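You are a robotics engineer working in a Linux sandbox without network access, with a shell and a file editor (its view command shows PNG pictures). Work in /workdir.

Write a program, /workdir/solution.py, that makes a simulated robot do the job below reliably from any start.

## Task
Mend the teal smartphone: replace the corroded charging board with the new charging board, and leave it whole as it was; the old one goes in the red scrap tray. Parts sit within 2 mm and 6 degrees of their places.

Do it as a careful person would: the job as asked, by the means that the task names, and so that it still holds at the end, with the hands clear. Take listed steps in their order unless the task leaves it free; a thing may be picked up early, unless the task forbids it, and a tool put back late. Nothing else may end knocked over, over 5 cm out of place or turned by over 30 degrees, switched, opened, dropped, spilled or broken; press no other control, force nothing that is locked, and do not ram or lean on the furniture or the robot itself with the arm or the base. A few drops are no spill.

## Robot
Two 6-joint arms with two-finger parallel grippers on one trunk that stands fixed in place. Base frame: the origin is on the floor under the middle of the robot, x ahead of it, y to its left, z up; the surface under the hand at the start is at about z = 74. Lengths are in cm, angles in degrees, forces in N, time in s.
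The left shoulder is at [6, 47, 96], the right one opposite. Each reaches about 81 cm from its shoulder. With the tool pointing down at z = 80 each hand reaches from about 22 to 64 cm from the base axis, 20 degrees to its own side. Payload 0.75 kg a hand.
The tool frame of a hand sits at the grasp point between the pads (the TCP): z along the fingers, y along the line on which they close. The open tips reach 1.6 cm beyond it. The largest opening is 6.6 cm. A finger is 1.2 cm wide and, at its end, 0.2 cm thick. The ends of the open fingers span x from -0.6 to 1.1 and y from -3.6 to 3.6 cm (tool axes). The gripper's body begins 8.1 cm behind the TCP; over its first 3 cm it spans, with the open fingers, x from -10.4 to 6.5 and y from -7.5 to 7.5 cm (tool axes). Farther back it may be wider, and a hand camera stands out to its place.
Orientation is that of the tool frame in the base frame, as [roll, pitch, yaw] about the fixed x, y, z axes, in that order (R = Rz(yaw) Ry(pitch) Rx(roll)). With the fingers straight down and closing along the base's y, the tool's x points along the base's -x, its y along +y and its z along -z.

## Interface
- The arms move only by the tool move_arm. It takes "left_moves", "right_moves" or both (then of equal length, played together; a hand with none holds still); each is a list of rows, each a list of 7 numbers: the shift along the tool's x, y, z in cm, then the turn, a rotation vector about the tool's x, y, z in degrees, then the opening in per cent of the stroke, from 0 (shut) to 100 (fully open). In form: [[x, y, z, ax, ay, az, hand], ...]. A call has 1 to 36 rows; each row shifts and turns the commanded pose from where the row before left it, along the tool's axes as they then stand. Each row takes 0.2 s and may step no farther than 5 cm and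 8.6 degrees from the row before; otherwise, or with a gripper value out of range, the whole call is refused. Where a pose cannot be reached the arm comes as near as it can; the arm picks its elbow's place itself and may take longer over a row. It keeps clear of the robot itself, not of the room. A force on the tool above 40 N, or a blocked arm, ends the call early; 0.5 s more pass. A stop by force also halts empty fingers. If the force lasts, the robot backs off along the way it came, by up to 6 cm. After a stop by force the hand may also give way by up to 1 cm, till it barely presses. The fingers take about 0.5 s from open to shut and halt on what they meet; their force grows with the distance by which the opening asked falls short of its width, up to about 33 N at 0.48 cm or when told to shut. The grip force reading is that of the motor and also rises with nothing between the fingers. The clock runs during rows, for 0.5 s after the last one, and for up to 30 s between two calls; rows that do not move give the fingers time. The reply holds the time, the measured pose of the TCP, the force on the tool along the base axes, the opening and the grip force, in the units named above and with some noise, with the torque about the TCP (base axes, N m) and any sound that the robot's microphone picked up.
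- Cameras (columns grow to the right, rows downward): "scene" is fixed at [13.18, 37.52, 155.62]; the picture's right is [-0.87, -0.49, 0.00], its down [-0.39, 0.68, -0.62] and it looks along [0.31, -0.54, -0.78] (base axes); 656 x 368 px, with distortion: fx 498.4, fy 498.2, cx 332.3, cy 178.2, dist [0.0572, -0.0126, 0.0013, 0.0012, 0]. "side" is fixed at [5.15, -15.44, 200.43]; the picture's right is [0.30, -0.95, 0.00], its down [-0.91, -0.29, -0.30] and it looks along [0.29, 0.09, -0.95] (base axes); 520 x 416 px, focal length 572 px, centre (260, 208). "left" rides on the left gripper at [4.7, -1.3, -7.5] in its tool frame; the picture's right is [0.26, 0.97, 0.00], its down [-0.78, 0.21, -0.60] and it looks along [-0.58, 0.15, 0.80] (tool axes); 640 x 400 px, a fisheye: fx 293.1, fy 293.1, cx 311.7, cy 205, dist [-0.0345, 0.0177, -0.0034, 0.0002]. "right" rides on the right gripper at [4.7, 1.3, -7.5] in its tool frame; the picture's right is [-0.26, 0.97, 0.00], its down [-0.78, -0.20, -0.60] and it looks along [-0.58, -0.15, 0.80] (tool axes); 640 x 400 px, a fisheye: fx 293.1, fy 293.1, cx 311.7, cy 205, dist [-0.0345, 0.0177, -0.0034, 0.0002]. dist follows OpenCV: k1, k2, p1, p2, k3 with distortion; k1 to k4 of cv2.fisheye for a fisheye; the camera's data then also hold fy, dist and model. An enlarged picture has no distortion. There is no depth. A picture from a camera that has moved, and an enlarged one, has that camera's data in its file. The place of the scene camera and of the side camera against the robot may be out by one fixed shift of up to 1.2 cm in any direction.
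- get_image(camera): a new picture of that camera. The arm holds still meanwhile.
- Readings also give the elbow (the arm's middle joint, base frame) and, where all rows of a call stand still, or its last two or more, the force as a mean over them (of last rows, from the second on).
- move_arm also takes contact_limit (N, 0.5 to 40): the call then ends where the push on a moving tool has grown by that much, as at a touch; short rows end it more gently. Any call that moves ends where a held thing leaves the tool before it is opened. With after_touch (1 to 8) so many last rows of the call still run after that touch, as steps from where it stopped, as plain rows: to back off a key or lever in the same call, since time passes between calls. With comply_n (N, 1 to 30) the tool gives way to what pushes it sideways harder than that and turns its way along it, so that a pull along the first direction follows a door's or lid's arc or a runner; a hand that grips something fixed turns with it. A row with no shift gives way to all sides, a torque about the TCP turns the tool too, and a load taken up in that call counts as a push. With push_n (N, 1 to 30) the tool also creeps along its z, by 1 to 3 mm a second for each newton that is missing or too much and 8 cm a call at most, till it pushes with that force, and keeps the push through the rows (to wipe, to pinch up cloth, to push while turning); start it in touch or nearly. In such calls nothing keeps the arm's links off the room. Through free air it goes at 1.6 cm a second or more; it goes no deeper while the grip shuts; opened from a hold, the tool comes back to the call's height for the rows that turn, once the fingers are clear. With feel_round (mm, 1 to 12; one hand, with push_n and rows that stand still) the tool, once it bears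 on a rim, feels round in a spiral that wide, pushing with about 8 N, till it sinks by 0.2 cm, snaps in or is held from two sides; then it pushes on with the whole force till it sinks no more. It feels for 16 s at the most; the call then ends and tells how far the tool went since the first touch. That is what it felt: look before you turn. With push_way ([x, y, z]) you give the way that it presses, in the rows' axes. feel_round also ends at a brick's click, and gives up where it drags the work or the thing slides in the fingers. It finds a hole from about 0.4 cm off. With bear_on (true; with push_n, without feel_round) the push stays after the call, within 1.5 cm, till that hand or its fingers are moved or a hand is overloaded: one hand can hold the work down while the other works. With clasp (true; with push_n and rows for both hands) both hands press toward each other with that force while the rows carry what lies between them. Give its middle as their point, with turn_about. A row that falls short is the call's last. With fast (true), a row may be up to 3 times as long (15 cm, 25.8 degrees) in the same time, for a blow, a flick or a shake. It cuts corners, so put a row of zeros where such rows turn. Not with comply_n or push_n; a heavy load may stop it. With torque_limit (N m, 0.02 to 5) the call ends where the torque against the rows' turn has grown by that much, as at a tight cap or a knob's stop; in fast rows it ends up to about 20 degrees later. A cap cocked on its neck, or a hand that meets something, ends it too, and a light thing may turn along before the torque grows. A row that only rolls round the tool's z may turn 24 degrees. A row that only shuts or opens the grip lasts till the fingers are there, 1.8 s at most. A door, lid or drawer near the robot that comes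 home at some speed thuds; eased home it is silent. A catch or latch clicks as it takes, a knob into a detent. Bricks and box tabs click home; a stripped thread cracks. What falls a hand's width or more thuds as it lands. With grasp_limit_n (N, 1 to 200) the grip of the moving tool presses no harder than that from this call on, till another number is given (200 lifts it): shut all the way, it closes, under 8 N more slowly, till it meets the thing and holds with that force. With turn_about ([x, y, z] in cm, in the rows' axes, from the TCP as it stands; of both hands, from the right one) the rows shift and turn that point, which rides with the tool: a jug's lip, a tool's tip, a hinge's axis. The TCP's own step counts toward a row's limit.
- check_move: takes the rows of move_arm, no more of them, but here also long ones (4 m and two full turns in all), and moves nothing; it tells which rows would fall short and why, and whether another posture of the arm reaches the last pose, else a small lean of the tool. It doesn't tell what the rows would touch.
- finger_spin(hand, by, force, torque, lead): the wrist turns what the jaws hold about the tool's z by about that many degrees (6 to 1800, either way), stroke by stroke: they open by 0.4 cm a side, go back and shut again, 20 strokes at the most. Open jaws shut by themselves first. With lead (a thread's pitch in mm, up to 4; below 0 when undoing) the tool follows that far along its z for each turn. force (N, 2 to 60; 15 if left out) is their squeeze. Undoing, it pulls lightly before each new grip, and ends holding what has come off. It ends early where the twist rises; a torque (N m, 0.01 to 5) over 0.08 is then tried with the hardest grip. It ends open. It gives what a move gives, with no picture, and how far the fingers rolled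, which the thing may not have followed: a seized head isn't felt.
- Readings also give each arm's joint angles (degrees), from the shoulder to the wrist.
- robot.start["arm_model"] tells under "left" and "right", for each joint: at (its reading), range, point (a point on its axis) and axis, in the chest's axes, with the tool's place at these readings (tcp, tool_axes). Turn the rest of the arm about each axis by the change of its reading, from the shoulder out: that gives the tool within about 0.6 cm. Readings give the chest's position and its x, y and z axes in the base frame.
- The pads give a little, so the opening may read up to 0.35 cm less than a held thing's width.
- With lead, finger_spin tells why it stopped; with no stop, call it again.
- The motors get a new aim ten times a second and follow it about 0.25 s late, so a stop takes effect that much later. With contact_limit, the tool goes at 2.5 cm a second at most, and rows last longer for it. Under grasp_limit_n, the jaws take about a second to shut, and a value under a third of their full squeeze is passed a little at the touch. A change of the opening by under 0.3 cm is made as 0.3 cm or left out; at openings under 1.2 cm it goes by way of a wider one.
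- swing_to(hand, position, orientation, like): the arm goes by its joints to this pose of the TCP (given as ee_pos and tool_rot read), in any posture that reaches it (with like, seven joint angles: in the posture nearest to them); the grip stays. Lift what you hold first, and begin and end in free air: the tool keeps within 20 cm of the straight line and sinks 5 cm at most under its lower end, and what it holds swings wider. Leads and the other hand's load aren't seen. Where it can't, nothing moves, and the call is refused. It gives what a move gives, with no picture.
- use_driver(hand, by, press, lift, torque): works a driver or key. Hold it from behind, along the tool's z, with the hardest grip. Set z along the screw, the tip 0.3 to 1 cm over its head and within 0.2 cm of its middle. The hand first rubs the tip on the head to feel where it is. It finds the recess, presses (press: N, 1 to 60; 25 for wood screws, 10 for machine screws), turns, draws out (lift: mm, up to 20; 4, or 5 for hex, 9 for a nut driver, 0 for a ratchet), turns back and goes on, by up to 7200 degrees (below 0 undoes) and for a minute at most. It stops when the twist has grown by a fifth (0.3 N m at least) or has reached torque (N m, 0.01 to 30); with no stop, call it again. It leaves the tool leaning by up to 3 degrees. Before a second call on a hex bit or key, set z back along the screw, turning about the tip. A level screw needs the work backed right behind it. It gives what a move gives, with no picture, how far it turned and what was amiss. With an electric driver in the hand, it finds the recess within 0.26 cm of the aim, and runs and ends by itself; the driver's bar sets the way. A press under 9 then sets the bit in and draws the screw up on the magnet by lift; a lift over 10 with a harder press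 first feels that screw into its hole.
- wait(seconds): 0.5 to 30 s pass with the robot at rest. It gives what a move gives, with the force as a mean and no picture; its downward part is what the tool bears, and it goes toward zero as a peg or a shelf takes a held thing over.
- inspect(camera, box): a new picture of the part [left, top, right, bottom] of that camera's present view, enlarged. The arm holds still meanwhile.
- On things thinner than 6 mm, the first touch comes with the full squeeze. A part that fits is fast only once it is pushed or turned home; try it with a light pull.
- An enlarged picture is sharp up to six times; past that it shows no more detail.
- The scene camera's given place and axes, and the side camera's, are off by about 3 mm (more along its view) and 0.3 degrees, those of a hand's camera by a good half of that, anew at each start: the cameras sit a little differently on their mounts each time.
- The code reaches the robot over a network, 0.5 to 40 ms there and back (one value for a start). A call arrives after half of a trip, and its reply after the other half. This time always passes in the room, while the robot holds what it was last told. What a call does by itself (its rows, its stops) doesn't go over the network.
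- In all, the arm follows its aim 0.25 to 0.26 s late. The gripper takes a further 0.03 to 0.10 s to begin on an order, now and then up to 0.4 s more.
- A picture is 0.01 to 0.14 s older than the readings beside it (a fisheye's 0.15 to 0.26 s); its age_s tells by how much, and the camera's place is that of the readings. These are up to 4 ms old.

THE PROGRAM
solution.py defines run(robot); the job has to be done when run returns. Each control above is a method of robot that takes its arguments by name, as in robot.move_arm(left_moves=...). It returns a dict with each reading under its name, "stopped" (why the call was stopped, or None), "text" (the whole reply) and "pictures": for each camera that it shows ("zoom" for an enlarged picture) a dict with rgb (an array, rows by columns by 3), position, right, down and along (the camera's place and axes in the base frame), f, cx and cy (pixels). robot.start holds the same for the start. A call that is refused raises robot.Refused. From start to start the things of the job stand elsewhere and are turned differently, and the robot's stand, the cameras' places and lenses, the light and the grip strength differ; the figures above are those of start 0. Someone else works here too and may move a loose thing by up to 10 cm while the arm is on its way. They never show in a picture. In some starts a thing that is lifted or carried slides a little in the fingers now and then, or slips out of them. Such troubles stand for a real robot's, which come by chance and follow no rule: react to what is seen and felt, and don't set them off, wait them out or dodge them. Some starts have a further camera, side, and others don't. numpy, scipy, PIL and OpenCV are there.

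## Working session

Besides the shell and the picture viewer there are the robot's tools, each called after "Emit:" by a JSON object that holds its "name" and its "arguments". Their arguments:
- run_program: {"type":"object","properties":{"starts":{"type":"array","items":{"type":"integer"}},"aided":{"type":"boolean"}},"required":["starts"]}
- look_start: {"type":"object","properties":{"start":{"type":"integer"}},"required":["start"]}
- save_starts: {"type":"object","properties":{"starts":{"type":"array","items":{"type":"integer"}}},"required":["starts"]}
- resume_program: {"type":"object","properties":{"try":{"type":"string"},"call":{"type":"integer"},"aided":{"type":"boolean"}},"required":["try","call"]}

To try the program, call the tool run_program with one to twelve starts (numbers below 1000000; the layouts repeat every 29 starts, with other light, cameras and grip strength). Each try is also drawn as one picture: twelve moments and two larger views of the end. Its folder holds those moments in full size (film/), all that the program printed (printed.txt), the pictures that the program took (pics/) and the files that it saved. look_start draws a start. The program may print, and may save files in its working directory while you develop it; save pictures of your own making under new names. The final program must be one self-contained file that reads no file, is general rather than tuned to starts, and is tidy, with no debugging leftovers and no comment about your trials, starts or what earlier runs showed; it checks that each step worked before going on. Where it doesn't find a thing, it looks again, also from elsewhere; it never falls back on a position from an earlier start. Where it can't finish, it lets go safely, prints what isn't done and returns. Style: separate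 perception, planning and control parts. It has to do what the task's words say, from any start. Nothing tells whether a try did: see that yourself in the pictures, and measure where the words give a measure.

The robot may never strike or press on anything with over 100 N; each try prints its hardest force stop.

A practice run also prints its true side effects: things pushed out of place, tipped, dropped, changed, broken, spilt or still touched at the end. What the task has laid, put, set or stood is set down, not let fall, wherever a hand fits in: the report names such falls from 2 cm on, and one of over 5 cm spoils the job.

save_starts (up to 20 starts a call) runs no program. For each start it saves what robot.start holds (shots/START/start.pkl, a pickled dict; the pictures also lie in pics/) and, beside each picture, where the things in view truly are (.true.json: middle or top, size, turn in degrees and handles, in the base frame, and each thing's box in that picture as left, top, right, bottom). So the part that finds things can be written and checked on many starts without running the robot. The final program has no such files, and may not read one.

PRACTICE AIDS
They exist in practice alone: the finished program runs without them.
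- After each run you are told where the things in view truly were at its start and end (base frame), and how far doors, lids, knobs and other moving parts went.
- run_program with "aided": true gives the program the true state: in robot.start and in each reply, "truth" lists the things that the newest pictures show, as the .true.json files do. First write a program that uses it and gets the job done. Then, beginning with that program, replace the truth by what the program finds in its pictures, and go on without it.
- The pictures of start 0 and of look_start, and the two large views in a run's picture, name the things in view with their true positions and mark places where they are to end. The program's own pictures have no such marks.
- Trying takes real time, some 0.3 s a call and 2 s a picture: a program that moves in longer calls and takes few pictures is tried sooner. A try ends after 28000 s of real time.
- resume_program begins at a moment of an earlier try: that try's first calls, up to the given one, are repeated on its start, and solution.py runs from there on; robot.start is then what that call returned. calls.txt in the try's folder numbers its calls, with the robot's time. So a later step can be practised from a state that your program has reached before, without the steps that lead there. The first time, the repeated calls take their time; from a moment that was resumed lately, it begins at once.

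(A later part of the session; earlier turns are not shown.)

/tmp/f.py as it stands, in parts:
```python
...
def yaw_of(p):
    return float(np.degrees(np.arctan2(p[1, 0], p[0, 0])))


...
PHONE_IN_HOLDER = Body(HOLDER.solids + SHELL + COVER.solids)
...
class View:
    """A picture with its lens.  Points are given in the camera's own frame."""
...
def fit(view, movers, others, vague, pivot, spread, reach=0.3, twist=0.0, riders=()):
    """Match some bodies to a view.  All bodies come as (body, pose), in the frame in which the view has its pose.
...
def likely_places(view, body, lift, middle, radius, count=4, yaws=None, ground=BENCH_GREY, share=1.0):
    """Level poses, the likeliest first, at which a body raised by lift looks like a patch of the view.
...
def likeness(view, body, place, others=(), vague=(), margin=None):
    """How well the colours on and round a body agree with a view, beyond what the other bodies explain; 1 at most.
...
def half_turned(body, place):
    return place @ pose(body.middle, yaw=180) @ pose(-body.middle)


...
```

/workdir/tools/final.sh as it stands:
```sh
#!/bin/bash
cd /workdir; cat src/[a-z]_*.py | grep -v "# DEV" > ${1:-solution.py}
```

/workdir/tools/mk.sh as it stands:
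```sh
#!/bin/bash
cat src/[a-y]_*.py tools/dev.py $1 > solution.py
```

Emit:
{"name": "run_program", "arguments": {"starts": [2114,2108], "aided": true}}

```text
start 2114: the program ran to its end; ended at 104 s after 67 calls; force stops 0; side effects: none; picture: runs/071_start2114/film.png
truly, at the start (base frame, cm): new charging board middle [38.0, 8.0, 75.3], turned -90.0 degrees; smartphone frame middle [43.8, -4.5, 76.0], turned -90.0 degrees; teal back cover middle [43.8, -4.5, 76.3], turned -90.0 degrees; scrap top [48.5, 9.5, 74.4], turned -90.0 degrees; red scrap tray middle [48.5, 9.5, 75.1], turned -90.0 degrees; display module middle [40.5, -31.2, 75.3], turned -90.0 degrees; earpiece capsule middle [40.5, -37.3, 75.3], turned -90.0 degrees; round loudspeaker middle [51.0, -31.2, 75.4], turned -90.0 degrees; white torch lamp middle [40.5, -42.0, 75.4], turned -90.0 degrees; smartphone leaflet middle [67.2, -4.7, 87.3], turned -92.0 degrees; grey chassis middle [53.0, -39.0, 75.7], turned -90.0 degrees; rubber keypad middle [40.5, -48.0, 75.4], turned -90.0 degrees
truly, at the end (base frame, cm): new charging board middle [38.0, 8.0, 75.3], turned -90.0 degrees; white battery middle [42.9, -4.5, 76.0], turned -90.0 degrees; square loudspeaker middle [38.8, -3.0, 76.2], turned -90.0 degrees; charging coil middle [43.0, -4.5, 76.2], turned -90.0 degrees; smartphone frame middle [43.8, -4.5, 76.0], turned -90.0 degrees; amber link cable middle [42.8, -5.3, 75.9], turned -90.0 degrees; connector guard middle [38.8, -5.1, 76.4], turned -90.0 degrees; teal back cover middle [29.2, -12.5, 74.5], turned 0.0 degrees; corroded charging board middle [38.8, -4.5, 75.9], turned -90.0 degrees; scrap top [48.5, 9.5, 74.4], turned -90.0 degrees; earpiece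 capsule middle [40.5, -37.3, 75.3], turned -90.0 degrees; white torch lamp middle [40.5, -42.0, 75.4], turned -90.0 degrees; display module middle [40.5, -31.2, 75.3], turned -90.0 degrees; rubber keypad middle [40.5, -48.0, 75.4], turned -90.0 degrees; round loudspeaker middle [51.0, -31.2, 75.4], turned -90.0 degrees; grey chassis middle [53.0, -39.0, 75.7], turned -90.0 degrees
Trying again: the phone in its holder is not to be seen.
hands only [43.82 -5.15 74.72] 1.0
The new charging board is in, the phone is closed, and the old board lies in the scrap tray.

start 2108: the program ran to its end; ended at 96 s after 65 calls; force stops 0; side effects: none; picture: runs/071_start2108/film.png
truly, at the start (base frame, cm): new charging board middle [48.0, -2.0, 75.3], turned -90.0 degrees; teal back cover middle [53.8, -14.5, 76.3], turned -90.0 degrees; scrap top [57.2, -2.6, 74.4], turned 174.0 degrees; red scrap tray middle [57.2, -2.6, 75.1], turned 174.0 degrees; display module middle [50.5, -41.2, 75.3], turned -90.0 degrees; earpiece capsule middle [50.5, -47.3, 75.3], turned -90.0 degrees; white torch lamp middle [50.5, -52.0, 75.4], turned -90.0 degrees; round loudspeaker middle [61.0, -41.2, 75.4], turned -90.0 degrees; rubber keypad middle [50.5, -58.0, 75.4], turned -90.0 degrees; grey chassis middle [63.0, -49.0, 75.7], turned -90.0 degrees
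truly, at the end (base frame, cm): new charging board middle [48.0, -2.0, 75.3], turned -90.0 degrees; white battery middle [52.9, -14.5, 76.0], turned -90.0 degrees; square loudspeaker middle [48.8, -13.0, 76.2], turned -90.0 degrees; charging coil middle [53.0, -14.5, 76.2], turned -90.0 degrees; smartphone frame middle [53.8, -14.5, 76.0], turned -90.0 degrees; amber link cable middle [52.8, -15.3, 75.9], turned -90.0 degrees; connector guard middle [48.8, -15.1, 76.4], turned -90.0 degrees; teal back cover middle [39.3, -18.1, 74.5], turned -1.0 degrees; corroded charging board middle [48.8, -14.5, 75.9], turned -90.0 degrees; scrap top [57.2, -2.6, 74.4], turned 174.0 degrees; display module middle [50.5, -41.2, 75.3], turned -90.0 degrees; earpiece capsule middle [50.5, -47.3, 75.3], turned -90.0 degrees; white torch lamp middle [50.5, -52.0, 75.4], turned -90.0 degrees; rubber keypad middle [50.5, -58.0, 75.4], turned -90.0 degrees; round loudspeaker middle [61.0, -41.2, 75.4], turned -90.0 degrees; grey chassis middle [63.0, -49.0, 75.7], turned -90.0 degrees
Trying again: the phone in its holder is not to be seen.
hands only [ 54.62 -13.94  75.52] 2.7
The new charging board is in, the phone is closed, and the old board lies in the scrap tray.
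```

```bash
cd /workdir; tools/final.sh; cp solution.py /tmp/final_072.py; rm -rf /tmp/src_072; cp -r src /tmp/src_072; python3 -m py_compile solution.py; grep -n -E "truth|DEV|open\(|pickle|[^.]log\(" solution.py; tail -18 solution.py; wc -l solution.py
```

```text
                hand.touch()
                self.let_go(hand, part, part.play)


def run(robot):
    repair = Repair(robot)
    steps = repair.steps()
    try:
        while steps:
            _, step, arguments = steps[0]
            repair.attempt(step, *arguments)
            steps.pop(0)
    except Exception as trouble:
        print(f"Stopped: {trouble}.")
        print("Not done: " + "; ".join(name for name, _, _ in steps) + ".")
    else:
        print("The new charging board is in, the phone is closed, and the old board lies in the scrap tray.")
    repair.finish()
2325 solution.py
```

Emit:
{"name": "run_program", "arguments": {"starts": [1012,1013,1014,1015,1016,1017,1018,1019,1020,1021,1022,1023]}}

```text
start 1012: the program ran to its end; ended at 818 s after 699 calls; force stops 0; side effects: none; picture: runs/072_start1012/film.png
truly, at the start (base frame, cm): new charging board middle [38.0, 8.0, 75.3], turned -90.0 degrees; smartphone frame middle [43.8, -4.5, 76.0], turned -90.0 degrees; teal back cover middle [43.8, -4.5, 76.3], turned -90.0 degrees; scrap top [48.5, 9.5, 74.4], turned -90.0 degrees; red scrap tray middle [48.5, 9.5, 75.1], turned -90.0 degrees; display module middle [40.5, -31.2, 75.3], turned -90.0 degrees; earpiece capsule middle [40.5, -37.3, 75.3], turned -90.0 degrees; smartphone leaflet middle [67.2, -4.7, 87.3], turned -92.0 degrees; white torch lamp middle [40.5, -42.0, 75.4], turned -90.0 degrees
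truly, at the end (base frame, cm): new charging board middle [38.8, -4.5, 75.9], turned -90.0 degrees; white battery middle [42.9, -4.5, 76.0], turned -90.0 degrees; square loudspeaker middle [38.8, -3.0, 76.2], turned -89.0 degrees; charging coil middle [43.0, -4.5, 76.2], turned -91.0 degrees; smartphone frame middle [43.8, -4.5, 76.0], turned -90.0 degrees; amber link cable middle [42.8, -5.3, 75.9], turned -90.0 degrees; connector guard middle [38.8, -5.1, 76.4], turned -90.0 degrees; teal back cover middle [43.8, -4.5, 76.3], turned -90.0 degrees; corroded charging board middle [48.6, 9.4, 74.6], turned -120.0 degrees; scrap top [48.5, 9.5, 74.4], turned -90.0 degrees; earpiece capsule middle [40.5, -37.3, 75.3], turned -90.0 degrees; white torch lamp middle [40.5, -42.0, 75.4], turned -90.0 degrees; display module middle [40.5, -31.2, 75.3], turned -90.0 degrees; rubber keypad middle [40.5, -48.0, 75.4], turned -90.0 degrees; round loudspeaker middle [51.0, -31.2, 75.4], turned -90.0 degrees; grey chassis middle [53.0, -39.0, 75.7], turned -90.0 degrees
Trying again: the fingers did not close well on the back cover.
Trying again: the charging coil did not drop into its seat.
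The new charging board is in, the phone is closed, and the old board lies in the scrap tray.

start 1013: the program ran to its end; ended at 824 s after 728 calls; force stops 0; side effects: none; picture: runs/072_start1013/film.png
truly, at the start (base frame, cm): new charging board middle [43.0, 8.0, 75.3], turned -90.0 degrees; smartphone frame middle [48.8, -4.5, 76.0], turned -90.0 degrees; teal back cover middle [48.8, -4.5, 76.3], turned -90.0 degrees; scrap top [53.5, 9.5, 74.4], turned -90.0 degrees; red scrap tray middle [53.5, 9.5, 75.1], turned -90.0 degrees; display module middle [45.5, -31.2, 75.3], turned -90.0 degrees; smartphone leaflet middle [74.5, -8.6, 87.3], turned -84.0 degrees
truly, at the end (base frame, cm): new charging board middle [43.8, -4.5, 75.9], turned -90.0 degrees; white battery middle [47.9, -4.5, 76.0], turned -90.0 degrees; square loudspeaker middle [43.8, -3.0, 76.2], turned -90.0 degrees; charging coil middle [48.0, -4.6, 76.2], turned -90.0 degrees; smartphone frame middle [48.8, -4.5, 76.0], turned -90.0 degrees; amber link cable middle [47.8, -5.3, 75.9], turned -90.0 degrees; connector guard middle [43.8, -5.0, 76.4], turned -90.0 degrees; teal back cover middle [48.8, -4.5, 76.3], turned -90.0 degrees; corroded charging board middle [54.9, 11.3, 74.6], turned 179.0 degrees; scrap top [53.5, 9.5, 74.4], turned -90.0 degrees; earpiece capsule middle [45.5, -37.3, 75.3], turned -90.0 degrees; white torch lamp middle [45.5, -42.0, 75.4], turned -90.0 degrees; display module middle [45.5, -31.2, 75.3], turned -90.0 degrees; rubber keypad middle [45.5, -48.0, 75.4], turned -90.0 degrees; round loudspeaker middle [56.0, -31.2, 75.4], turned -90.0 degrees; grey chassis middle [58.0, -39.0, 75.7], turned -90.0 degrees
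The new charging board is in, the phone is closed, and the old board lies in the scrap tray.

start 1014: the program ran to its end; ended at 800 s after 663 calls; force stops 1, the hardest at 40 N; side effects: none; picture: runs/072_start1014/film.png
truly, at the start (base frame, cm): new charging board middle [38.0, 8.0, 75.3], turned -90.0 degrees; smartphone frame middle [43.8, -4.5, 76.0], turned -90.0 degrees; teal back cover middle [43.8, -4.5, 76.3], turned -90.0 degrees; scrap top [49.6, 5.0, 74.4], turned -179.0 degrees; display module middle [40.5, -31.2, 75.3], turned -90.0 degrees; red scrap tray middle [49.6, 5.0, 75.1], turned -179.0 degrees; earpiece capsule middle [40.5, -37.3, 75.3], turned -90.0 degrees; round loudspeaker middle [51.0, -31.2, 75.4], turned -90.0 degrees; white torch lamp middle [40.5, -42.0, 75.4], turned -90.0 degrees; grey chassis middle [53.0, -39.0, 75.7], turned -90.0 degrees; rubber keypad middle [40.5, -48.0, 75.4], turned -90.0 degrees; smartphone leaflet middle [72.6, -7.3, 87.3], turned -80.0 degrees
truly, at the end (base frame, cm): new charging board middle [38.8, -4.5, 75.9], turned -90.0 degrees; white battery middle [42.9, -4.5, 76.0], turned -90.0 degrees; square loudspeaker middle [38.8, -2.9, 76.2], turned -90.0 degrees; charging coil middle [43.0, -4.5, 76.2], turned -90.0 degrees; smartphone frame middle [43.8, -4.5, 76.0], turned -90.0 degrees; amber link cable middle [42.8, -5.3, 75.9], turned -90.0 degrees; connector guard middle [38.8, -5.1, 76.4], turned -90.0 degrees; teal back cover middle [43.8, -4.5, 76.3], turned -90.0 degrees; corroded charging board middle [49.8, 4.5, 74.6], turned -150.0 degrees; scrap top [49.6, 5.0, 74.4], turned -179.0 degrees; earpiece capsule middle [40.5, -37.3, 75.3],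 turned -90.0 degrees; white torch lamp middle [40.5, -42.0, 75.4], turned -90.0 degrees; display module middle [40.5, -31.2, 75.3], turned -90.0 degrees; rubber keypad middle [40.5, -48.0, 75.4], turned -90.0 degrees; round loudspeaker middle [51.0, -31.2, 75.4], turned -90.0 degrees; grey chassis middle [53.0, -39.0, 75.7], turned -90.0 degrees
Trying again: the right arm stopped in row 3 (right hand): the force on the tool passed its limit at 40 N (the readings are from after the stop); the commanded pose is now the measured one.
The new charging board is in, the phone is closed, and the old board lies in the scrap tray.

start 1015: the program ran to its end; ended at 761 s after 654 calls; force stops 0; side effects: none; picture: runs/072_start1015/film.png
truly, at the start (base frame, cm): new charging board middle [43.0, 8.0, 75.3], turned -90.0 degrees; smartphone frame middle [48.8, -4.5, 76.0], turned -90.0 degrees; teal back cover middle [48.8, -4.5, 76.3], turned -90.0 degrees; scrap top [34.6, -7.0, 74.4], turned -84.0 degrees; red scrap tray middle [34.6, -7.0, 75.1], turned -84.0 degrees; display module middle [45.5, -31.2, 75.3], turned -90.0 degrees; earpiece capsule middle [45.5, -37.3, 75.3], turned -90.0 degrees; round loudspeaker middle [56.0, -31.2, 75.4], turned -90.0 degrees; white torch lamp middle [45.5, -42.0, 75.4], turned -90.0 degrees; grey chassis middle [58.0, -39.0, 75.7], turned -90.0 degrees; smartphone leaflet middle [72.4, -6.9, 87.3], turned -93.0 degrees; rubber keypad middle [45.5, -48.0, 75.4], turned -90.0 degrees
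truly, at the end (base frame, cm): new charging board middle [43.8, -4.5, 75.9], turned -90.0 degrees; white battery middle [47.9, -4.5, 76.0], turned -90.0 degrees; charging coil middle [48.0, -4.6, 76.2], turned -90.0 degrees; smartphone frame middle [48.8, -4.5, 76.0], turned -90.0 degrees; connector guard middle [43.8, -5.1, 76.4], turned -90.0 degrees; teal back cover middle [48.8, -4.5, 76.3], turned -90.0 degrees; corroded charging board middle [34.4, -7.0, 74.6], turned -90.0 degrees; scrap top [34.6, -7.0, 74.4], turned -84.0 degrees; earpiece capsule middle [45.5, -37.3, 75.3], turned -90.0 degrees; white torch lamp middle [45.5, -42.0, 75.4], turned -90.0 degrees; display module middle [45.5, -31.2, 75.3], turned -90.0 degrees; rubber keypad middle [45.5, -48.0, 75.4], turned -90.0 degrees; round loudspeaker middle [56.0, -31.2, 75.4], turned -90.0 degrees; grey chassis middle [58.0, -39.0, 75.7], turned -90.0 degrees; front housing middle [58.0, -48.0, 75.6], turned -90.0 degrees; red scrap tray middle [34.6, -7.0, 75.1], turned -84.0 degrees
The new charging board is in, the phone is closed, and the old board lies in the scrap tray.

start 1016: the program ran to its end; ended at 734 s after 606 calls; force stops 0; side effects: none; picture: runs/072_start1016/film.png
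truly, at the start (base frame, cm): new charging board middle [38.0, 18.0, 75.3], turned -90.0 degrees; smartphone frame middle [43.8, 5.5, 76.0], turned -90.0 degrees; teal back cover middle [43.8, 5.5, 76.3], turned -90.0 degrees; scrap top [48.5, 19.5, 74.4], turned -90.0 degrees; display module middle [40.5, -21.2, 75.3], turned -90.0 degrees; red scrap tray middle [48.5, 19.5, 75.1], turned -90.0 degrees; round loudspeaker middle [51.0, -21.2, 75.4], turned -90.0 degrees; earpiece capsule middle [40.5, -27.3, 75.3], turned -90.0 degrees; white torch lamp middle [40.5, -32.0, 75.4], turned -90.0 degrees; grey chassis middle [53.0, -29.0, 75.7], turned -90.0 degrees; smartphone leaflet middle [71.0, 5.8, 87.3], turned -89.0 degrees; rubber keypad middle [40.5, -38.0, 75.4], turned -90.0 degrees
truly, at the end (base frame, cm): new charging board middle [38.8, 5.5, 75.9], turned -90.0 degrees; white battery middle [42.9, 5.5, 76.0], turned -90.0 degrees; square loudspeaker middle [38.8, 7.0, 76.2], turned -90.0 degrees; charging coil middle [43.0, 5.5, 76.2], turned -90.0 degrees; smartphone frame middle [43.8, 5.5, 76.0], turned -90.0 degrees; amber link cable middle [42.9, 4.7, 75.9], turned -90.0 degrees; connector guard middle [38.8, 4.9, 76.4], turned -90.0 degrees; teal back cover middle [43.8, 5.5, 76.3], turned -90.0 degrees; corroded charging board middle [48.3, 19.7, 74.6], turned -90.0 degrees; scrap top [48.5, 19.5, 74.4], turned -90.0 degrees; rubber keypad middle [40.5, -38.0, 75.4], turned -90.0 degrees; white torch lamp middle [40.5, -32.0, 75.4], turned -90.0 degrees; earpiece capsule middle [40.5, -27.3, 75.3], turned -90.0 degrees; display module middle [40.5, -21.2, 75.3], turned -90.0 degrees; front housing middle [53.0, -38.0, 75.6], turned -90.0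 degrees; grey chassis middle [53.0, -29.0, 75.7], turned -90.0 degrees
Trying again: the back cover is not where it was.
The new charging board is in, the phone is closed, and the old board lies in the scrap tray.

start 1017: the program ran to its end; ended at 699 s after 594 calls; force stops 0; side effects: none; picture: runs/072_start1017/film.png
truly, at the start (base frame, cm): new charging board middle [38.0, 13.0, 75.3], turned -90.0 degrees; smartphone frame middle [43.8, 0.5, 76.0], turned -90.0 degrees; teal back cover middle [43.8, 0.5, 76.3], turned -90.0 degrees; scrap top [48.5, 14.5, 74.4], turned -90.0 degrees; red scrap tray middle [48.5, 14.5, 75.1], turned -90.0 degrees; display module middle [40.5, -26.2, 75.3], turned -90.0 degrees; earpiece capsule middle [40.5, -32.3, 75.3], turned -90.0 degrees; round loudspeaker middle [51.0, -26.2, 75.4], turned -90.0 degrees
truly, at the end (base frame, cm): new charging board middle [38.8, 0.5, 75.9], turned -90.0 degrees; white battery middle [42.9, 0.5, 76.0], turned -90.0 degrees; square loudspeaker middle [38.8, 2.1, 76.2], turned -89.0 degrees; charging coil middle [43.0, 0.5, 76.2], turned -90.0 degrees; smartphone frame middle [43.8, 0.5, 76.0], turned -90.0 degrees; amber link cable middle [42.8, -0.3, 75.9], turned -90.0 degrees; connector guard middle [38.8, -0.1, 76.4], turned -90.0 degrees; teal back cover middle [43.8, 0.5, 76.3], turned -90.0 degrees; corroded charging board middle [48.3, 14.6, 74.6], turned -90.0 degrees; scrap top [48.5, 14.5, 74.4], turned -90.0 degrees; white torch lamp middle [40.5, -37.0, 75.4], turned -90.0 degrees; rubber keypad middle [40.5, -43.0, 75.4], turned -90.0 degrees; earpiece capsule middle [40.5, -32.3, 75.3], turned -90.0 degrees; display module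 middle [40.5, -26.2, 75.3], turned -90.0 degrees; grey chassis middle [53.0, -34.0, 75.7], turned -90.0 degrees; round loudspeaker middle [51.0, -26.2, 75.4], turned -90.0 degrees
The new charging board is in, the phone is closed, and the old board lies in the scrap tray.

start 1018: the program ran to its end; ended at 823 s after 722 calls; force stops 0; side effects: none; picture: runs/072_start1018/film.png
truly, at the start (base frame, cm): new charging board middle [43.0, 3.0, 75.3], turned -90.0 degrees; smartphone frame middle [48.8, -9.5, 76.0], turned -90.0 degrees; teal back cover middle [48.8, -9.5, 76.3], turned -90.0 degrees; scrap top [53.5, 4.5, 74.4], turned -90.0 degrees; display module middle [45.5, -36.2, 75.3], turned -90.0 degrees; earpiece capsule middle [45.5, -42.3, 75.3], turned -90.0 degrees; round loudspeaker middle [56.0, -36.2, 75.4], turned -90.0 degrees; white torch lamp middle [45.5, -47.0, 75.4], turned -90.0 degrees; red scrap tray middle [53.5, 4.5, 75.1], turned -90.0 degrees; grey chassis middle [58.0, -44.0, 75.7], turned -90.0 degrees
truly, at the end (base frame, cm): new charging board middle [43.8, -9.5, 75.9], turned -90.0 degrees; white battery middle [47.9, -9.5, 76.0], turned -90.0 degrees; square loudspeaker middle [43.8, -8.0, 76.2], turned -90.0 degrees; charging coil middle [48.0, -9.5, 76.2], turned -90.0 degrees; smartphone frame middle [48.8, -9.5, 76.0], turned -90.0 degrees; amber link cable middle [47.8, -10.3, 75.9], turned -90.0 degrees; connector guard middle [43.8, -10.1, 76.4], turned -89.0 degrees; teal back cover middle [48.8, -9.5, 76.3], turned -90.0 degrees; corroded charging board middle [55.1, 6.4, 74.6], turned -120.0 degrees; scrap top [53.6, 4.4, 74.4], turned -90.0 degrees; display module middle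 [45.5, -36.2, 75.3], turned -90.0 degrees; earpiece capsule middle [45.5, -42.3, 75.3], turned -90.0 degrees; white torch lamp middle [45.5, -47.0, 75.4], turned -90.0 degrees; rubber keypad middle [45.5, -53.0, 75.4], turned -90.0 degrees; round loudspeaker middle [56.0, -36.2, 75.4], turned -90.0 degrees; grey chassis middle [58.0, -44.0, 75.7], turned -90.0 degrees
Trying again: the link cable did not drop into its seat.
The new charging board is in, the phone is closed, and the old board lies in the scrap tray.

start 1019: the program ran to its end; ended at 755 s after 635 calls; force stops 0; side effects: none; picture: runs/072_start1019/film.png
truly, at the start (base frame, cm): new charging board middle [38.0, 8.0, 75.3], turned -90.0 degrees; smartphone frame middle [43.8, -4.5, 76.0], turned -90.0 degrees; teal back cover middle [43.8, -4.5, 76.3], turned -90.0 degrees; scrap top [30.1, 4.9, 74.4], turned 100.0 degrees; red scrap tray middle [30.1, 4.9, 75.1], turned 100.0 degrees; display module middle [40.5, -31.2, 75.3], turned -90.0 degrees; earpiece capsule middle [40.5, -37.3, 75.3], turned -90.0 degrees; round loudspeaker middle [51.0, -31.2, 75.4], turned -90.0 degrees; white torch lamp middle [40.5, -42.0, 75.4], turned -90.0 degrees; smartphone leaflet middle [70.7, -6.4, 87.3], turned -85.0 degrees; grey chassis middle [53.0, -39.0, 75.7], turned -90.0 degrees
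truly, at the end (base frame, cm): new charging board middle [38.8, -4.5, 75.9], turned -89.0 degrees; smartphone frame middle [43.8, -4.5, 76.0], turned -90.0 degrees; teal back cover middle [43.8, -4.5, 76.3], turned -90.0 degrees; corroded charging board middle [30.2, 4.9, 74.6], turned -90.0 degrees; scrap top [30.1, 4.9, 74.4], turned 100.0 degrees; earpiece capsule middle [40.5, -37.3, 75.3], turned -90.0 degrees; white torch lamp middle [40.5, -42.0, 75.4], turned -90.0 degrees; display module middle [40.5, -31.2, 75.3], turned -90.0 degrees; rubber keypad middle [40.5, -48.0, 75.4], turned -90.0 degrees; round loudspeaker middle [51.0, -31.2, 75.4], turned -90.0 degrees; grey chassis middle [53.0, -39.0, 75.7], turned -90.0 degrees; front housing middle [53.0, -48.0, 75.6], turned -90.0 degrees; red scrap tray middle [30.1, 4.9, 75.1], turned 100.0 degrees; green main board middle [53.0, -68.0, 75.3], turned -90.0 degrees
Trying again: the right arm stopped in row 9 (right hand): the held thing left the tool; the commanded pose is now the measured one.
Trying again: the connector guard is not where it was.
Trying again: the connector guard is not where it was.
Trying again: the fingers do not come down beside the connector guard.
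Trying again: the connector guard is not where it was.
Trying again: the fingers do not come down beside the connector guard.
The new charging board is in, the phone is closed, and the old board lies in the scrap tray.

start 1020: the program ran to its end; ended at 1497 s after 1107 calls; force stops 1, the hardest at 41 N; side effects: none; picture: runs/072_start1020/film.png
truly, at the start (base frame, cm): new charging board middle [43.0, 8.0, 75.3], turned -90.0 degrees; smartphone frame middle [48.8, -4.5, 76.0], turned -90.0 degrees; teal back cover middle [48.8, -4.5, 76.3], turned -90.0 degrees; scrap top [53.5, 9.5, 74.4], turned -90.0 degrees; display module middle [45.5, -31.2, 75.3], turned -90.0 degrees; earpiece capsule middle [45.5, -37.3, 75.3], turned -90.0 degrees; round loudspeaker middle [56.0, -31.2, 75.4], turned -90.0 degrees; white torch lamp middle [45.5, -42.0, 75.4], turned -90.0 degrees; red scrap tray middle [53.5, 9.5, 75.1], turned -90.0 degrees; grey chassis middle [58.0, -39.0, 75.7], turned -90.0 degrees
truly, at the end (base frame, cm): new charging board middle [43.8, -4.5, 75.9], turned -90.0 degrees; white battery middle [31.7, -0.1, 74.2], turned -89.0 degrees; square loudspeaker middle [38.1, -21.5, 74.4], turned -88.0 degrees; charging coil middle [36.7, -15.8, 74.3], turned -89.0 degrees; smartphone frame middle [48.8, -4.5, 76.0], turned -90.0 degrees; amber link cable middle [29.4, 5.5, 74.2], turned 91.0 degrees; connector guard middle [39.1, -12.1, 74.2], turned -38.0 degrees; teal back cover middle [31.7, -7.3, 74.5], turned -85.0 degrees; corroded charging board middle [52.3, 11.8, 74.6], turned -90.0 degrees; scrap top [53.5, 9.5, 74.4], turned -90.0 degrees; earpiece capsule middle [45.5, -37.3, 75.3], turned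 -90.0 degrees; white torch lamp middle [45.5, -42.0, 75.4], turned -90.0 degrees; display module middle [45.5, -31.2, 75.3], turned -90.0 degrees; rubber keypad middle [45.5, -48.0, 75.4], turned -90.0 degrees; round loudspeaker middle [56.0, -31.2, 75.4], turned -90.0 degrees; grey chassis middle [58.0, -39.0, 75.7], turned -90.0 degrees
Trying again: the right arm stopped in row 10 (right hand): the held thing left the tool; the commanded pose is now the measured one.
Trying again: the new board is not where it was.
Trying again: the right arm stopped in row 9 (right hand): the held thing left the tool; the commanded pose is now the measured one.
Trying again: the fingers did not close well on the link cable.
Trying again: the fingers do not come down beside the link cable.
Trying again: the link cable is not where it was.
Trying again: the link cable is not where it was.
Trying again: the link cable did not snap home.
Trying again: the link cable cannot be lined up with its seat.
Trying again: the link cable cannot be lined up with its seat.
Stopped: the link cable cannot be lined up with its seat.
Not done: fit the link cable; fit the battery; fit the loudspeaker; fit the connector guard; fit the charging coil; fit the back cover.

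start 1021: the program ran to its end; ended at 135 s after 95 calls; force stops 0; side effects: none; picture: runs/072_start1021/film.png
truly, at the start (base frame, cm): new charging board middle [43.0, 18.0, 75.3], turned -90.0 degrees; smartphone frame middle [48.8, 5.5, 76.0], turned -90.0 degrees; teal back cover middle [48.8, 5.5, 76.3], turned -90.0 degrees; scrap top [53.5, 19.5, 74.4], turned -90.0 degrees; red scrap tray middle [53.5, 19.5, 75.1], turned -90.0 degrees; display module middle [45.5, -21.2, 75.3], turned -90.0 degrees; earpiece capsule middle [45.5, -27.3, 75.3], turned -90.0 degrees; round loudspeaker middle [56.0, -21.2, 75.4], turned -90.0 degrees; grey chassis middle [58.0, -29.0, 75.7], turned -90.0 degrees; rubber keypad middle [45.5, -38.0, 75.4], turned -90.0 degrees; smartphone leaflet middle [74.3, 4.4, 87.3], turned -89.0 degrees
truly, at the end (base frame, cm): new charging board middle [43.0, 18.0, 75.3], turned -90.0 degrees; smartphone frame middle [32.1, 5.6, 74.5], turned -90.0 degrees; teal back cover middle [32.1, 5.6, 74.9], turned -90.0 degrees; scrap top [53.5, 19.5, 74.4], turned -90.0 degrees; rubber keypad middle [45.5, -38.0, 75.4], turned -90.0 degrees; white torch lamp middle [45.5, -32.0, 75.4], turned -90.0 degrees; earpiece capsule middle [45.5, -27.3, 75.3], turned -90.0 degrees; display module middle [45.5, -21.2, 75.3], turned -90.0 degrees; front housing middle [58.0, -38.0, 75.6], turned -90.0 degrees; grey chassis middle [58.0, -29.0, 75.7], turned -90.0 degrees; round loudspeaker middle [56.0, -21.2, 75.4], turned -90.0 degrees; red scrap tray middle [53.5, 19.5, 75.1], turned -90.0 degrees; green main board middle [58.0, -58.0, 75.3], turned -90.0 degrees; yellow battery middle [45.5, -72.2, 75.4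], turned -90.0 degrees
Trying again: the phone in its holder is not to be seen.
Trying again: the phone in its holder is not to be seen.
Trying again: the holder is not to be seen.
Trying again: the holder is not to be seen.
Trying again: the holder is not to be seen.
Trying again: the holder is not to be seen.
Trying again: the holder is not to be seen.
Trying again: the holder is not to be seen.
Trying again: the holder is not to be seen.
Trying again: the holder is not to be seen.
Stopped: the holder is not to be seen.
Not done: take out the charging coil; take out the connector guard; take out the loudspeaker; take out the battery; take out the link cable; put the corroded board in the scrap tray; fit the new board; fit the link cable; fit the battery; fit the loudspeaker; fit the connector guard; fit the charging coil; fit the back cover.

start 1022: the program ran to its end; ended at 755 s after 647 calls; force stops 0; side effects: none; picture: runs/072_start1022/film.png
truly, at the start (base frame, cm): new charging board middle [38.0, 8.0, 75.3], turned -90.0 degrees; smartphone frame middle [43.8, -4.5, 76.0], turned -90.0 degrees; teal back cover middle [43.8, -4.5, 76.3], turned -90.0 degrees; scrap top [48.5, 9.5, 74.4], turned -90.0 degrees; red scrap tray middle [48.5, 9.5, 75.1], turned -90.0 degrees; display module middle [40.5, -31.2, 75.3], turned -90.0 degrees; earpiece capsule middle [40.5, -37.3, 75.3], turned -90.0 degrees; round loudspeaker middle [51.0, -31.2, 75.4], turned -90.0 degrees; white torch lamp middle [40.5, -42.0, 75.4], turned -90.0 degrees; grey chassis middle [53.0, -39.0, 75.7], turned -90.0 degrees; rubber keypad middle [40.5, -48.0, 75.4], turned -90.0 degrees; smartphone leaflet middle [72.4, -6.9, 87.3], turned -88.0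 degrees
truly, at the end (base frame, cm): new charging board middle [38.8, -4.5, 75.9], turned -91.0 degrees; white battery middle [42.9, -4.5, 76.0], turned -90.0 degrees; square loudspeaker middle [38.8, -3.0, 76.2], turned -90.0 degrees; charging coil middle [43.0, -4.4, 76.2], turned -90.0 degrees; smartphone frame middle [43.8, -4.5, 76.0], turned -90.0 degrees; amber link cable middle [42.8, -5.3, 75.9], turned -90.0 degrees; connector guard middle [38.8, -5.1, 76.4], turned -89.0 degrees; teal back cover middle [43.8, -4.5, 76.3], turned -90.0 degrees; corroded charging board middle [47.5, 9.9, 74.6], turned -89.0 degrees; scrap top [48.6, 9.4, 74.4], turned -90.0 degrees; earpiece capsule middle [40.5, -37.3, 75.3], turned -90.0 degrees; white torch lamp middle [40.5, -42.0, 75.4], turned -90.0 degrees; display module middle [40.5, -31.2, 75.3], turned -90.0 degrees; rubber keypad middle [40.5, -48.0, 75.4], turned -90.0 degrees; round loudspeaker middle [51.0, -31.2, 75.4], turned -90.0 degrees; grey chassis middle [53.0, -39.0, 75.7], turned -90.0 degrees
The new charging board is in, the phone is closed, and the old board lies in the scrap tray.

start 1023: the program ran to its end; ended at 648 s after 582 calls; force stops 0; side effects: none; picture: runs/072_start1023/film.png
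truly, at the start (base frame, cm): new charging board middle [43.0, -2.0, 75.3], turned -90.0 degrees; smartphone frame middle [48.8, -14.5, 76.0], turned -90.0 degrees; teal back cover middle [48.8, -14.5, 76.3], turned -90.0 degrees; scrap top [53.5, -0.5, 74.4], turned -90.0 degrees; display module middle [45.5, -41.2, 75.3], turned -90.0 degrees; earpiece capsule middle [45.5, -47.3, 75.3], turned -90.0 degrees; round loudspeaker middle [56.0, -41.2, 75.4], turned -90.0 degrees; white torch lamp middle [45.5, -52.0, 75.4], turned -90.0 degrees; grey chassis middle [58.0, -49.0, 75.7], turned -90.0 degrees; red scrap tray middle [53.5, -0.5, 75.1], turned -90.0 degrees; rubber keypad middle [45.5, -58.0, 75.4], turned -90.0 degrees; front housing middle [58.0, -58.0, 75.6], turned -90.0 degrees; smartphone leaflet middle [72.3, -15.0, 87.3], turned -93.0 degrees
truly, at the end (base frame, cm): new charging board middle [43.8, -14.5, 75.9], turned -90.0 degrees; smartphone frame middle [48.8, -14.5, 76.0], turned -90.0 degrees; teal back cover middle [48.8, -14.5, 76.3], turned -90.0 degrees; corroded charging board middle [54.2, -0.5, 74.6], turned -60.0 degrees; scrap top [53.5, -0.5, 74.4], turned -90.0 degrees; display module middle [45.5, -41.2, 75.3], turned -90.0 degrees; earpiece capsule middle [45.5, -47.3, 75.3], turned -90.0 degrees; round loudspeaker middle [56.0, -41.2, 75.4], turned -90.0 degrees; rubber keypad middle [45.5, -58.0, 75.4], turned -90.0 degrees; grey chassis middle [58.0, -49.0, 75.7], turned -90.0 degrees; front housing middle [58.0, -58.0, 75.6], turned -90.0 degrees; smartphone leaflet middle [72.3, -15.0, 87.3], turned -93.0 degrees
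The new charging board is in, the phone is closed, and the old board lies in the scrap tray.
```

```bash
cd /workdir; ls runs/072_start1021 runs/072_start1021/pics | tr '\n' ' ' | sed 's/[0-9a-z_]*\.json//g'; echo; cut -c1-170 runs/072_start1021/calls.txt | head -60; cat /tmp/c.py; cat tools/pv.py
```

```text
runs/072_start1021: calls.txt film film.png pics printed.txt solution.py  runs/072_start1021/pics:  000_left.png  000_right.png  000_scene.png  000_side.png  003_scene.png  004_right.png  005_left.png  006_side.png  011_scene.png  012_right.png  013_left.png  014_side.png  020_scene.png  021_right.png  022_left.png  023_side.png  028_zoom.png  030_left.png  034_zoom.png  038_zoom.png  042_zoom.png  053_left.png  066_zoom.png  069_zoom.png  074_zoom.png  079_zoom.png  083_zoom.png  088_zoom.png  092_zoom.png  097_zoom.png  101_zoom.png  106_zoom.png 
1 2.6 s move_arm
2 4.3 s move_arm
3 4.4 s get_image
4 4.4 s get_image
5 4.5 s get_image
6 4.5 s get_image
7 12.8 s move_arm
8 13.9 s move_arm
9 16.1 s move_arm
10 16.1 s get_image
11 16.2 s get_image
12 16.2 s get_image
13 16.2 s get_image
14 18.4 s move_arm
15 27.3 s move_arm
16 28.5 s move_arm
17 30.8 s move_arm
18 30.9 s get_image
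19 30.9 s get_image
20 30.9 s get_image
21 31.0 s get_image
22 33.3 s move_arm
23 44.0 s move_arm
24 45.1 s wait
25 45.1 s inspect
26 46.2 s wait
27 46.2 s get_image
28 64.8 s move_arm
29 65.8 s wait
30 65.9 s inspect
31 67.3 s move_arm
32 68.5 s move_arm
33 69.5 s wait
34 69.5 s inspect
35 71.1 s move_arm
36 72.1 s wait
37 72.1 s inspect
38 73.3 s move_arm
39 74.5 s move_arm
40 75.8 s move_arm
41 77.3 s move_arm
42 78.9 s move_arm
43 79.9 s move_arm
44 82.6 s move_arm
45 83.7 s wait
46 83.7 s get_image
47 84.5 s move_arm
48 85.8 s move_arm
49 87.4 s move_arm
50 88.3 s move_arm
51 89.5 s move_arm
52 90.4 s move_arm
53 91.5 s move_arm
54 92.7 s move_arm
55 94.2 s move_arm
56 95.3 s wait
57 95.3 s inspect
58 97.7 s move_arm
59 98.7 s wait
60 98.7 s inspect
import pickle,sys,numpy as np
D=pickle.load(open('/workdir/runs/'+sys.argv[1]+'/dev.pkl','rb'));n0=D['n']-len(D['calls']);o=D['origin']
for c in range(int(sys.argv[2]),int(sys.argv[3])+1):
    k,a,r=D['calls'][c-n0-1];s='left' if 'left_moves' in a else 'right'
    if k!='move_arm': continue
    print(c,k,len(a.get(s+'_moves',[])),'t',r['time_s'],(np.array(r[s+'_ee_pos'])-o).round(1),r[s+'_tool_rot'],'F',r[s+'_force'],'q',r[s+'_joint angles'],'elb',r[s+'_elbow'],(r.get('stopped') or '')[:20])
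"""pv.py RUN call[:fit] ... : pictures of calls, with the overlay of a fit"""
exec(open('/workdir/tools/dv.py').read())
def pics(d):
    D=pickle.load(open(d+'/dev.pkl','rb'));n0=D['n']-len(D['calls'])
    cs=[n0+i+1 for i,c in enumerate(D['calls']) if c[0] in('inspect','get_image')]
    fs=[f for f in sorted(glob.glob(d+'/pics/*.png'),key=lambda f:int(os.path.basename(f).split('_')[0])) if not os.path.basename(f).startswith('000_')]
    return D,dict(zip(cs,fs[len(fs)-len(cs):]))
def body(n): return FINGERS[n] if n in(-1,1) else TUMBLED_GUARD[int(n[-1])] if n.startswith('GUARD_T') else globals()[n]
def replay(D,F,k):
    f=D['fits'][k];v=View(load(F[f['call']]));v.pose=f['pose'];L=lambda key:[(body(n),p) for n,p in f[key] if n!='?']
    return v,f,L('movers'),L('others'),L('vague')
def drawn(v,mv,ot,vg,M,gain=1.3):
    c=inverse(v.pose);sc=[(b,c@M@p) for b,p in mv]+[(b,c@p) for b,p in ot+vg]
    return overlay(v,sc,range(len(mv)),vague=list(range(len(mv)+len(ot),len(sc))),gain=gain)
if __name__=='__main__' and len(sys.argv)>2:
    d='/workdir/runs/'+sys.argv[1];D,F=pics(d);ims=[]
    for a in sys.argv[2:]:
        if a[0]=='f':
            v,f,mv,ot,vg=replay(D,F,int(a[1:]));im=drawn(v,mv,ot,vg,f['motion']);a+=' c%d'%f['call']
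        else: im=(255*(cv2.imread(F[int(a)])/255.)**(1/1.3)).astype(np.uint8)
        cv2.putText(im,a,(5,22),0,0.8,(0,255,255),2);ims.append(im)
    n=len(ims);w=600 if n<7 else 450;c=min(n,3) if n<7 else 4
    ims=[cv2.resize(i,(w,int(w*i.shape[0]/i.shape[1])),interpolation=cv2.INTER_AREA) for i in ims];h=max(i.shape[0] for i in ims)
    ims=[np.pad(i,((0,h-i.shape[0]),(0,0),(0,0))) for i in ims];ims+=[ims[0]*0]*(-n%c)
    cv2.imwrite('/workdir/view/a.png',np.concatenate([np.concatenate(ims[i:i+c],1) for i in range(0,len(ims),c)],0))
```

View /workdir/runs/072_start1021/film.png

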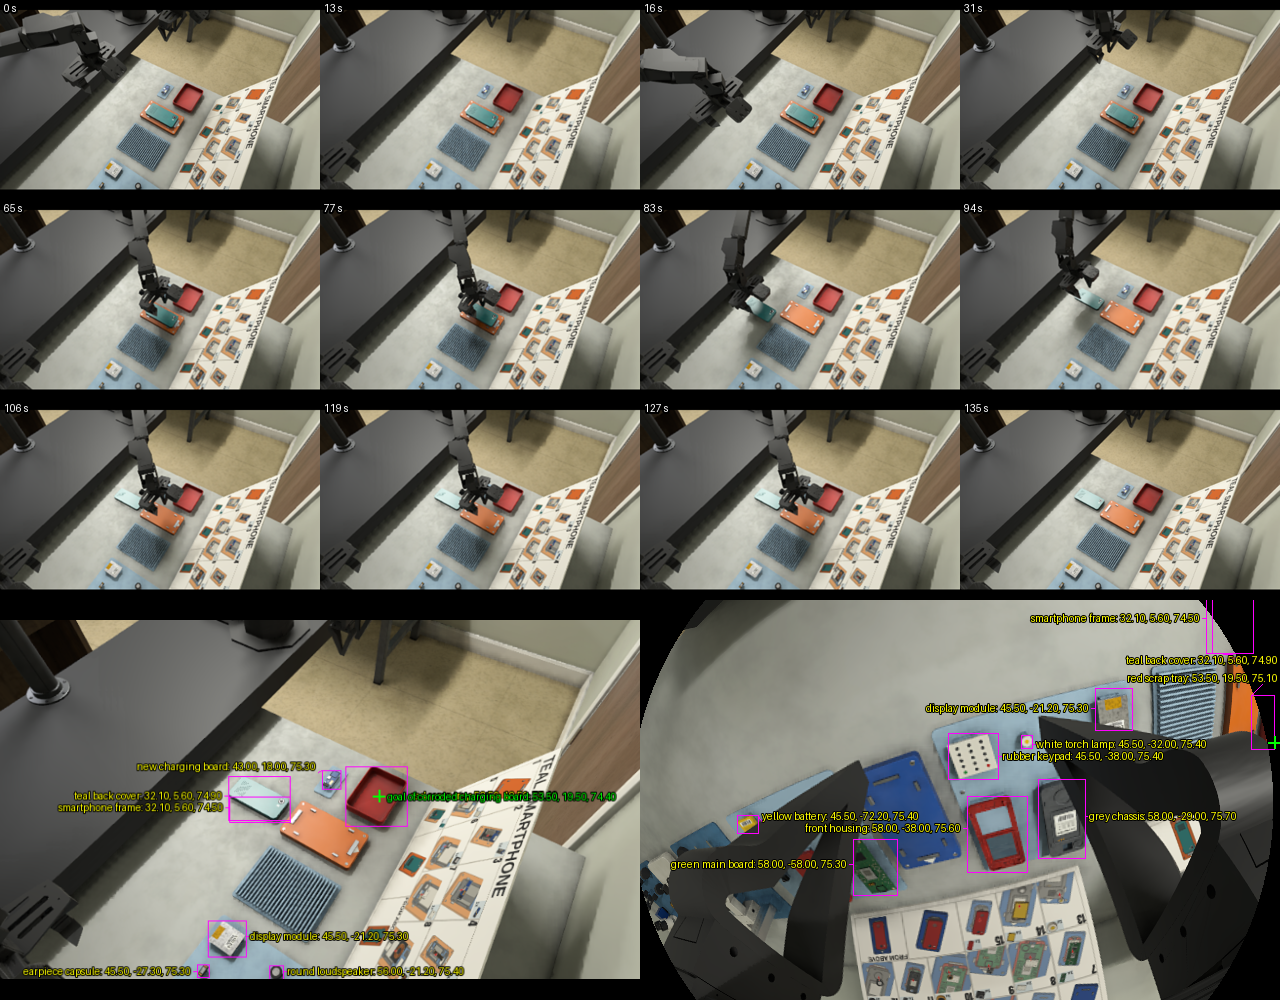

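```bash
cd /workdir; cat > /tmp/t.py <<'EOF'
import sys,glob,json,os,cv2,numpy as np
sys.path.insert(0,'/tmp'); import f
from f import *
def load(p):
    d=json.load(open(p[:-4]+'.json')); d['rgb']=cv2.imread(p)[...,::-1].copy(); return d
body=PHONE_IN_HOLDER
for n in ['003_scene','006_side','005_left','022_left']:
    view=View(load('runs/072_start1021/pics/'+n+'.png')); fixed=n[-4:] in('cene','side'); slack=0.5 if fixed else 3
    for place in likely_places(view, body, 75.4, np.array([42.0, 0.0]), 30, count=2):
        result = fit(view, [(body, place)], [], [], place, [1.5, 1.5, 0.6 * slack, slack, slack, 5], 2.0, 5)
        p=result.motion@place
        print(n,place[:3,3].round(1),round(yaw_of(place)),'->',p[:3,3].round(1),round(yaw_of(p)),round(result.support,2),result.count,[round(likeness(view,body,o),2) for o in (p,half_turned(body,p))])
ims=[cv2.imread('runs/072_start1021/pics/'+n+'.png') for n in ('003_scene','006_side','022_left')]
ims=[cv2.resize(i,(int(400*i.shape[1]/i.shape[0]),400)) for i in ims]
cv2.imwrite('view/a.png',np.hstack(ims))
EOF
python3 /tmp/t.py; tools/mk.sh; cat dev.json
```

```text
003_scene [15.4 18.4 75.4] 90 -> [16.9 19.4 75.4] 90 0.14 900 [0.06, 0.06]
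003_scene [15.4 18.4 75.4] -90 -> [14.8 19.4 75.5] -90 0.14 900 [0.26, 0.26]
006_side [67.4  3.7 75.4] 108 -> [67.7  5.6 75.3] 108 0.1 900 [0.16, 0.16]
006_side [67.4  3.7 75.4] -72 -> [68.   3.4 75.4] -71 0.09 900 [0.25, 0.25]
005_left [54.3 22.6 75.4] 162 -> [54.  22.7 75.2] 160 0.19 900 [0.14, 0.14]
005_left [53.9 22.7 75.4] -18 -> [53.7 22.8 75.4] -20 0.18 900 [0.14, 0.14]
022_left [49.3  5.6 75.4] 180 -> [49.5  5.2 75.6] 178 0.66 900 [0.68, 0.68]
022_left [49.3  5.6 75.4] 0 -> [49.5  5.2 75.6] -2 0.69 900 [0.68, 0.68]
{}
```

View /workdir/view/a.png

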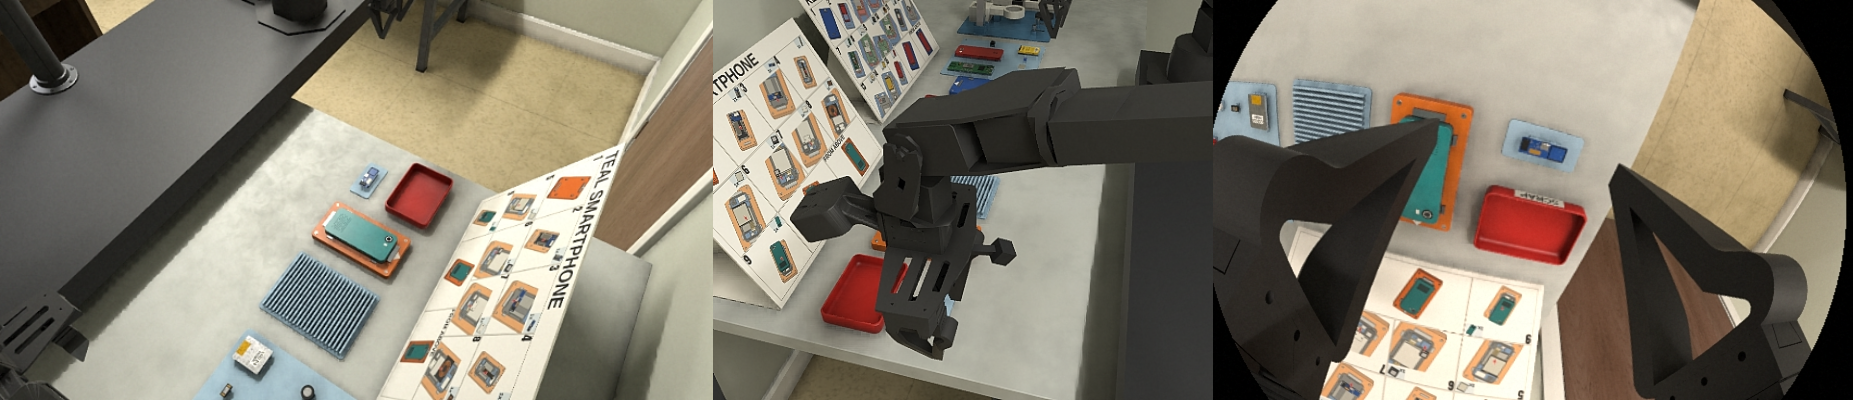

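Emit:
{"name": "run_program", "arguments": {"starts": [1021,1020], "aided": true}}

```text
start 1021: the program ran to its end; ended at 657 s after 581 calls; force stops 0; side effects: none; picture: runs/073_start1021/film.png
truly, at the start (base frame, cm): new charging board middle [43.0, 18.0, 75.3], turned -90.0 degrees; smartphone frame middle [48.8, 5.5, 76.0], turned -90.0 degrees; teal back cover middle [48.8, 5.5, 76.3], turned -90.0 degrees; scrap top [53.5, 19.5, 74.4], turned -90.0 degrees; red scrap tray middle [53.5, 19.5, 75.1], turned -90.0 degrees; display module middle [45.5, -21.2, 75.3], turned -90.0 degrees; earpiece capsule middle [45.5, -27.3, 75.3], turned -90.0 degrees; round loudspeaker middle [56.0, -21.2, 75.4], turned -90.0 degrees; grey chassis middle [58.0, -29.0, 75.7], turned -90.0 degrees; rubber keypad middle [45.5, -38.0, 75.4], turned -90.0 degrees; smartphone leaflet middle [74.3, 4.4, 87.3], turned -89.0 degrees
truly, at the end (base frame, cm): new charging board middle [43.8, 5.5, 75.9], turned -90.0 degrees; white battery middle [47.9, 5.5, 76.0], turned -90.0 degrees; square loudspeaker middle [43.8, 7.0, 76.2], turned -89.0 degrees; charging coil middle [48.0, 5.5, 76.2], turned -90.0 degrees; smartphone frame middle [48.8, 5.5, 75.9], turned -90.0 degrees; amber link cable middle [47.9, 4.7, 75.9], turned -90.0 degrees; connector guard middle [43.8, 4.9, 76.4], turned -90.0 degrees; teal back cover middle [48.8, 5.5, 76.3], turned -90.0 degrees; corroded charging board middle [53.6, 19.4, 74.6], turned -90.0 degrees; scrap top [53.5, 19.5, 74.4], turned -90.0 degrees; rubber keypad middle [45.5, -38.0, 75.4], turned -90.0 degrees; white torch lamp middle [45.5, -32.0, 75.4], turned -90.0 degrees; earpiece capsule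 middle [45.5, -27.3, 75.3], turned -90.0 degrees; display module middle [45.5, -21.2, 75.3], turned -90.0 degrees; front housing middle [58.0, -38.0, 75.6], turned -90.0 degrees; grey chassis middle [58.0, -29.0, 75.7], turned -90.0 degrees
Trying again: the phone in its holder is not to be seen.
Trying again: the phone in its holder is not to be seen.

start 1020: the program ran to its end; ended at 800 s after 686 calls; force stops 0; side effects: none; picture: runs/073_start1020/film.png
truly, at the start (base frame, cm): new charging board middle [43.0, 8.0, 75.3], turned -90.0 degrees; smartphone frame middle [48.8, -4.5, 76.0], turned -90.0 degrees; teal back cover middle [48.8, -4.5, 76.3], turned -90.0 degrees; scrap top [53.5, 9.5, 74.4], turned -90.0 degrees; display module middle [45.5, -31.2, 75.3], turned -90.0 degrees; earpiece capsule middle [45.5, -37.3, 75.3], turned -90.0 degrees; round loudspeaker middle [56.0, -31.2, 75.4], turned -90.0 degrees; white torch lamp middle [45.5, -42.0, 75.4], turned -90.0 degrees; red scrap tray middle [53.5, 9.5, 75.1], turned -90.0 degrees; grey chassis middle [58.0, -39.0, 75.7], turned -90.0 degrees
truly, at the end (base frame, cm): new charging board middle [43.8, -4.5, 75.9], turned -90.0 degrees; white battery middle [47.9, -4.5, 76.0], turned -90.0 degrees; square loudspeaker middle [43.8, -2.9, 76.2], turned -90.0 degrees; charging coil middle [48.0, -4.5, 76.2], turned -90.0 degrees; smartphone frame middle [48.8, -4.5, 76.0], turned -90.0 degrees; amber link cable middle [47.8, -5.3, 75.9], turned -90.0 degrees; teal back cover middle [48.8, -4.5, 76.3], turned -90.0 degrees; corroded charging board middle [52.4, 11.7, 74.6], turned -89.0 degrees; scrap top [53.5, 9.5, 74.4], turned -90.0 degrees; earpiece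 capsule middle [45.5, -37.3, 75.3], turned -90.0 degrees; white torch lamp middle [45.5, -42.0, 75.4], turned -90.0 degrees; display module middle [45.5, -31.2, 75.3], turned -90.0 degrees; rubber keypad middle [45.5, -48.0, 75.4], turned -90.0 degrees; round loudspeaker middle [56.0, -31.2, 75.4], turned -90.0 degrees; grey chassis middle [58.0, -39.0, 75.7], turned -90.0 degrees; front housing middle [58.0, -48.0, 75.6], turned -90.0 degrees
Trying again: the right arm stopped in row 3 (right hand): the held thing left the tool; the commanded pose is now the measured one.
```

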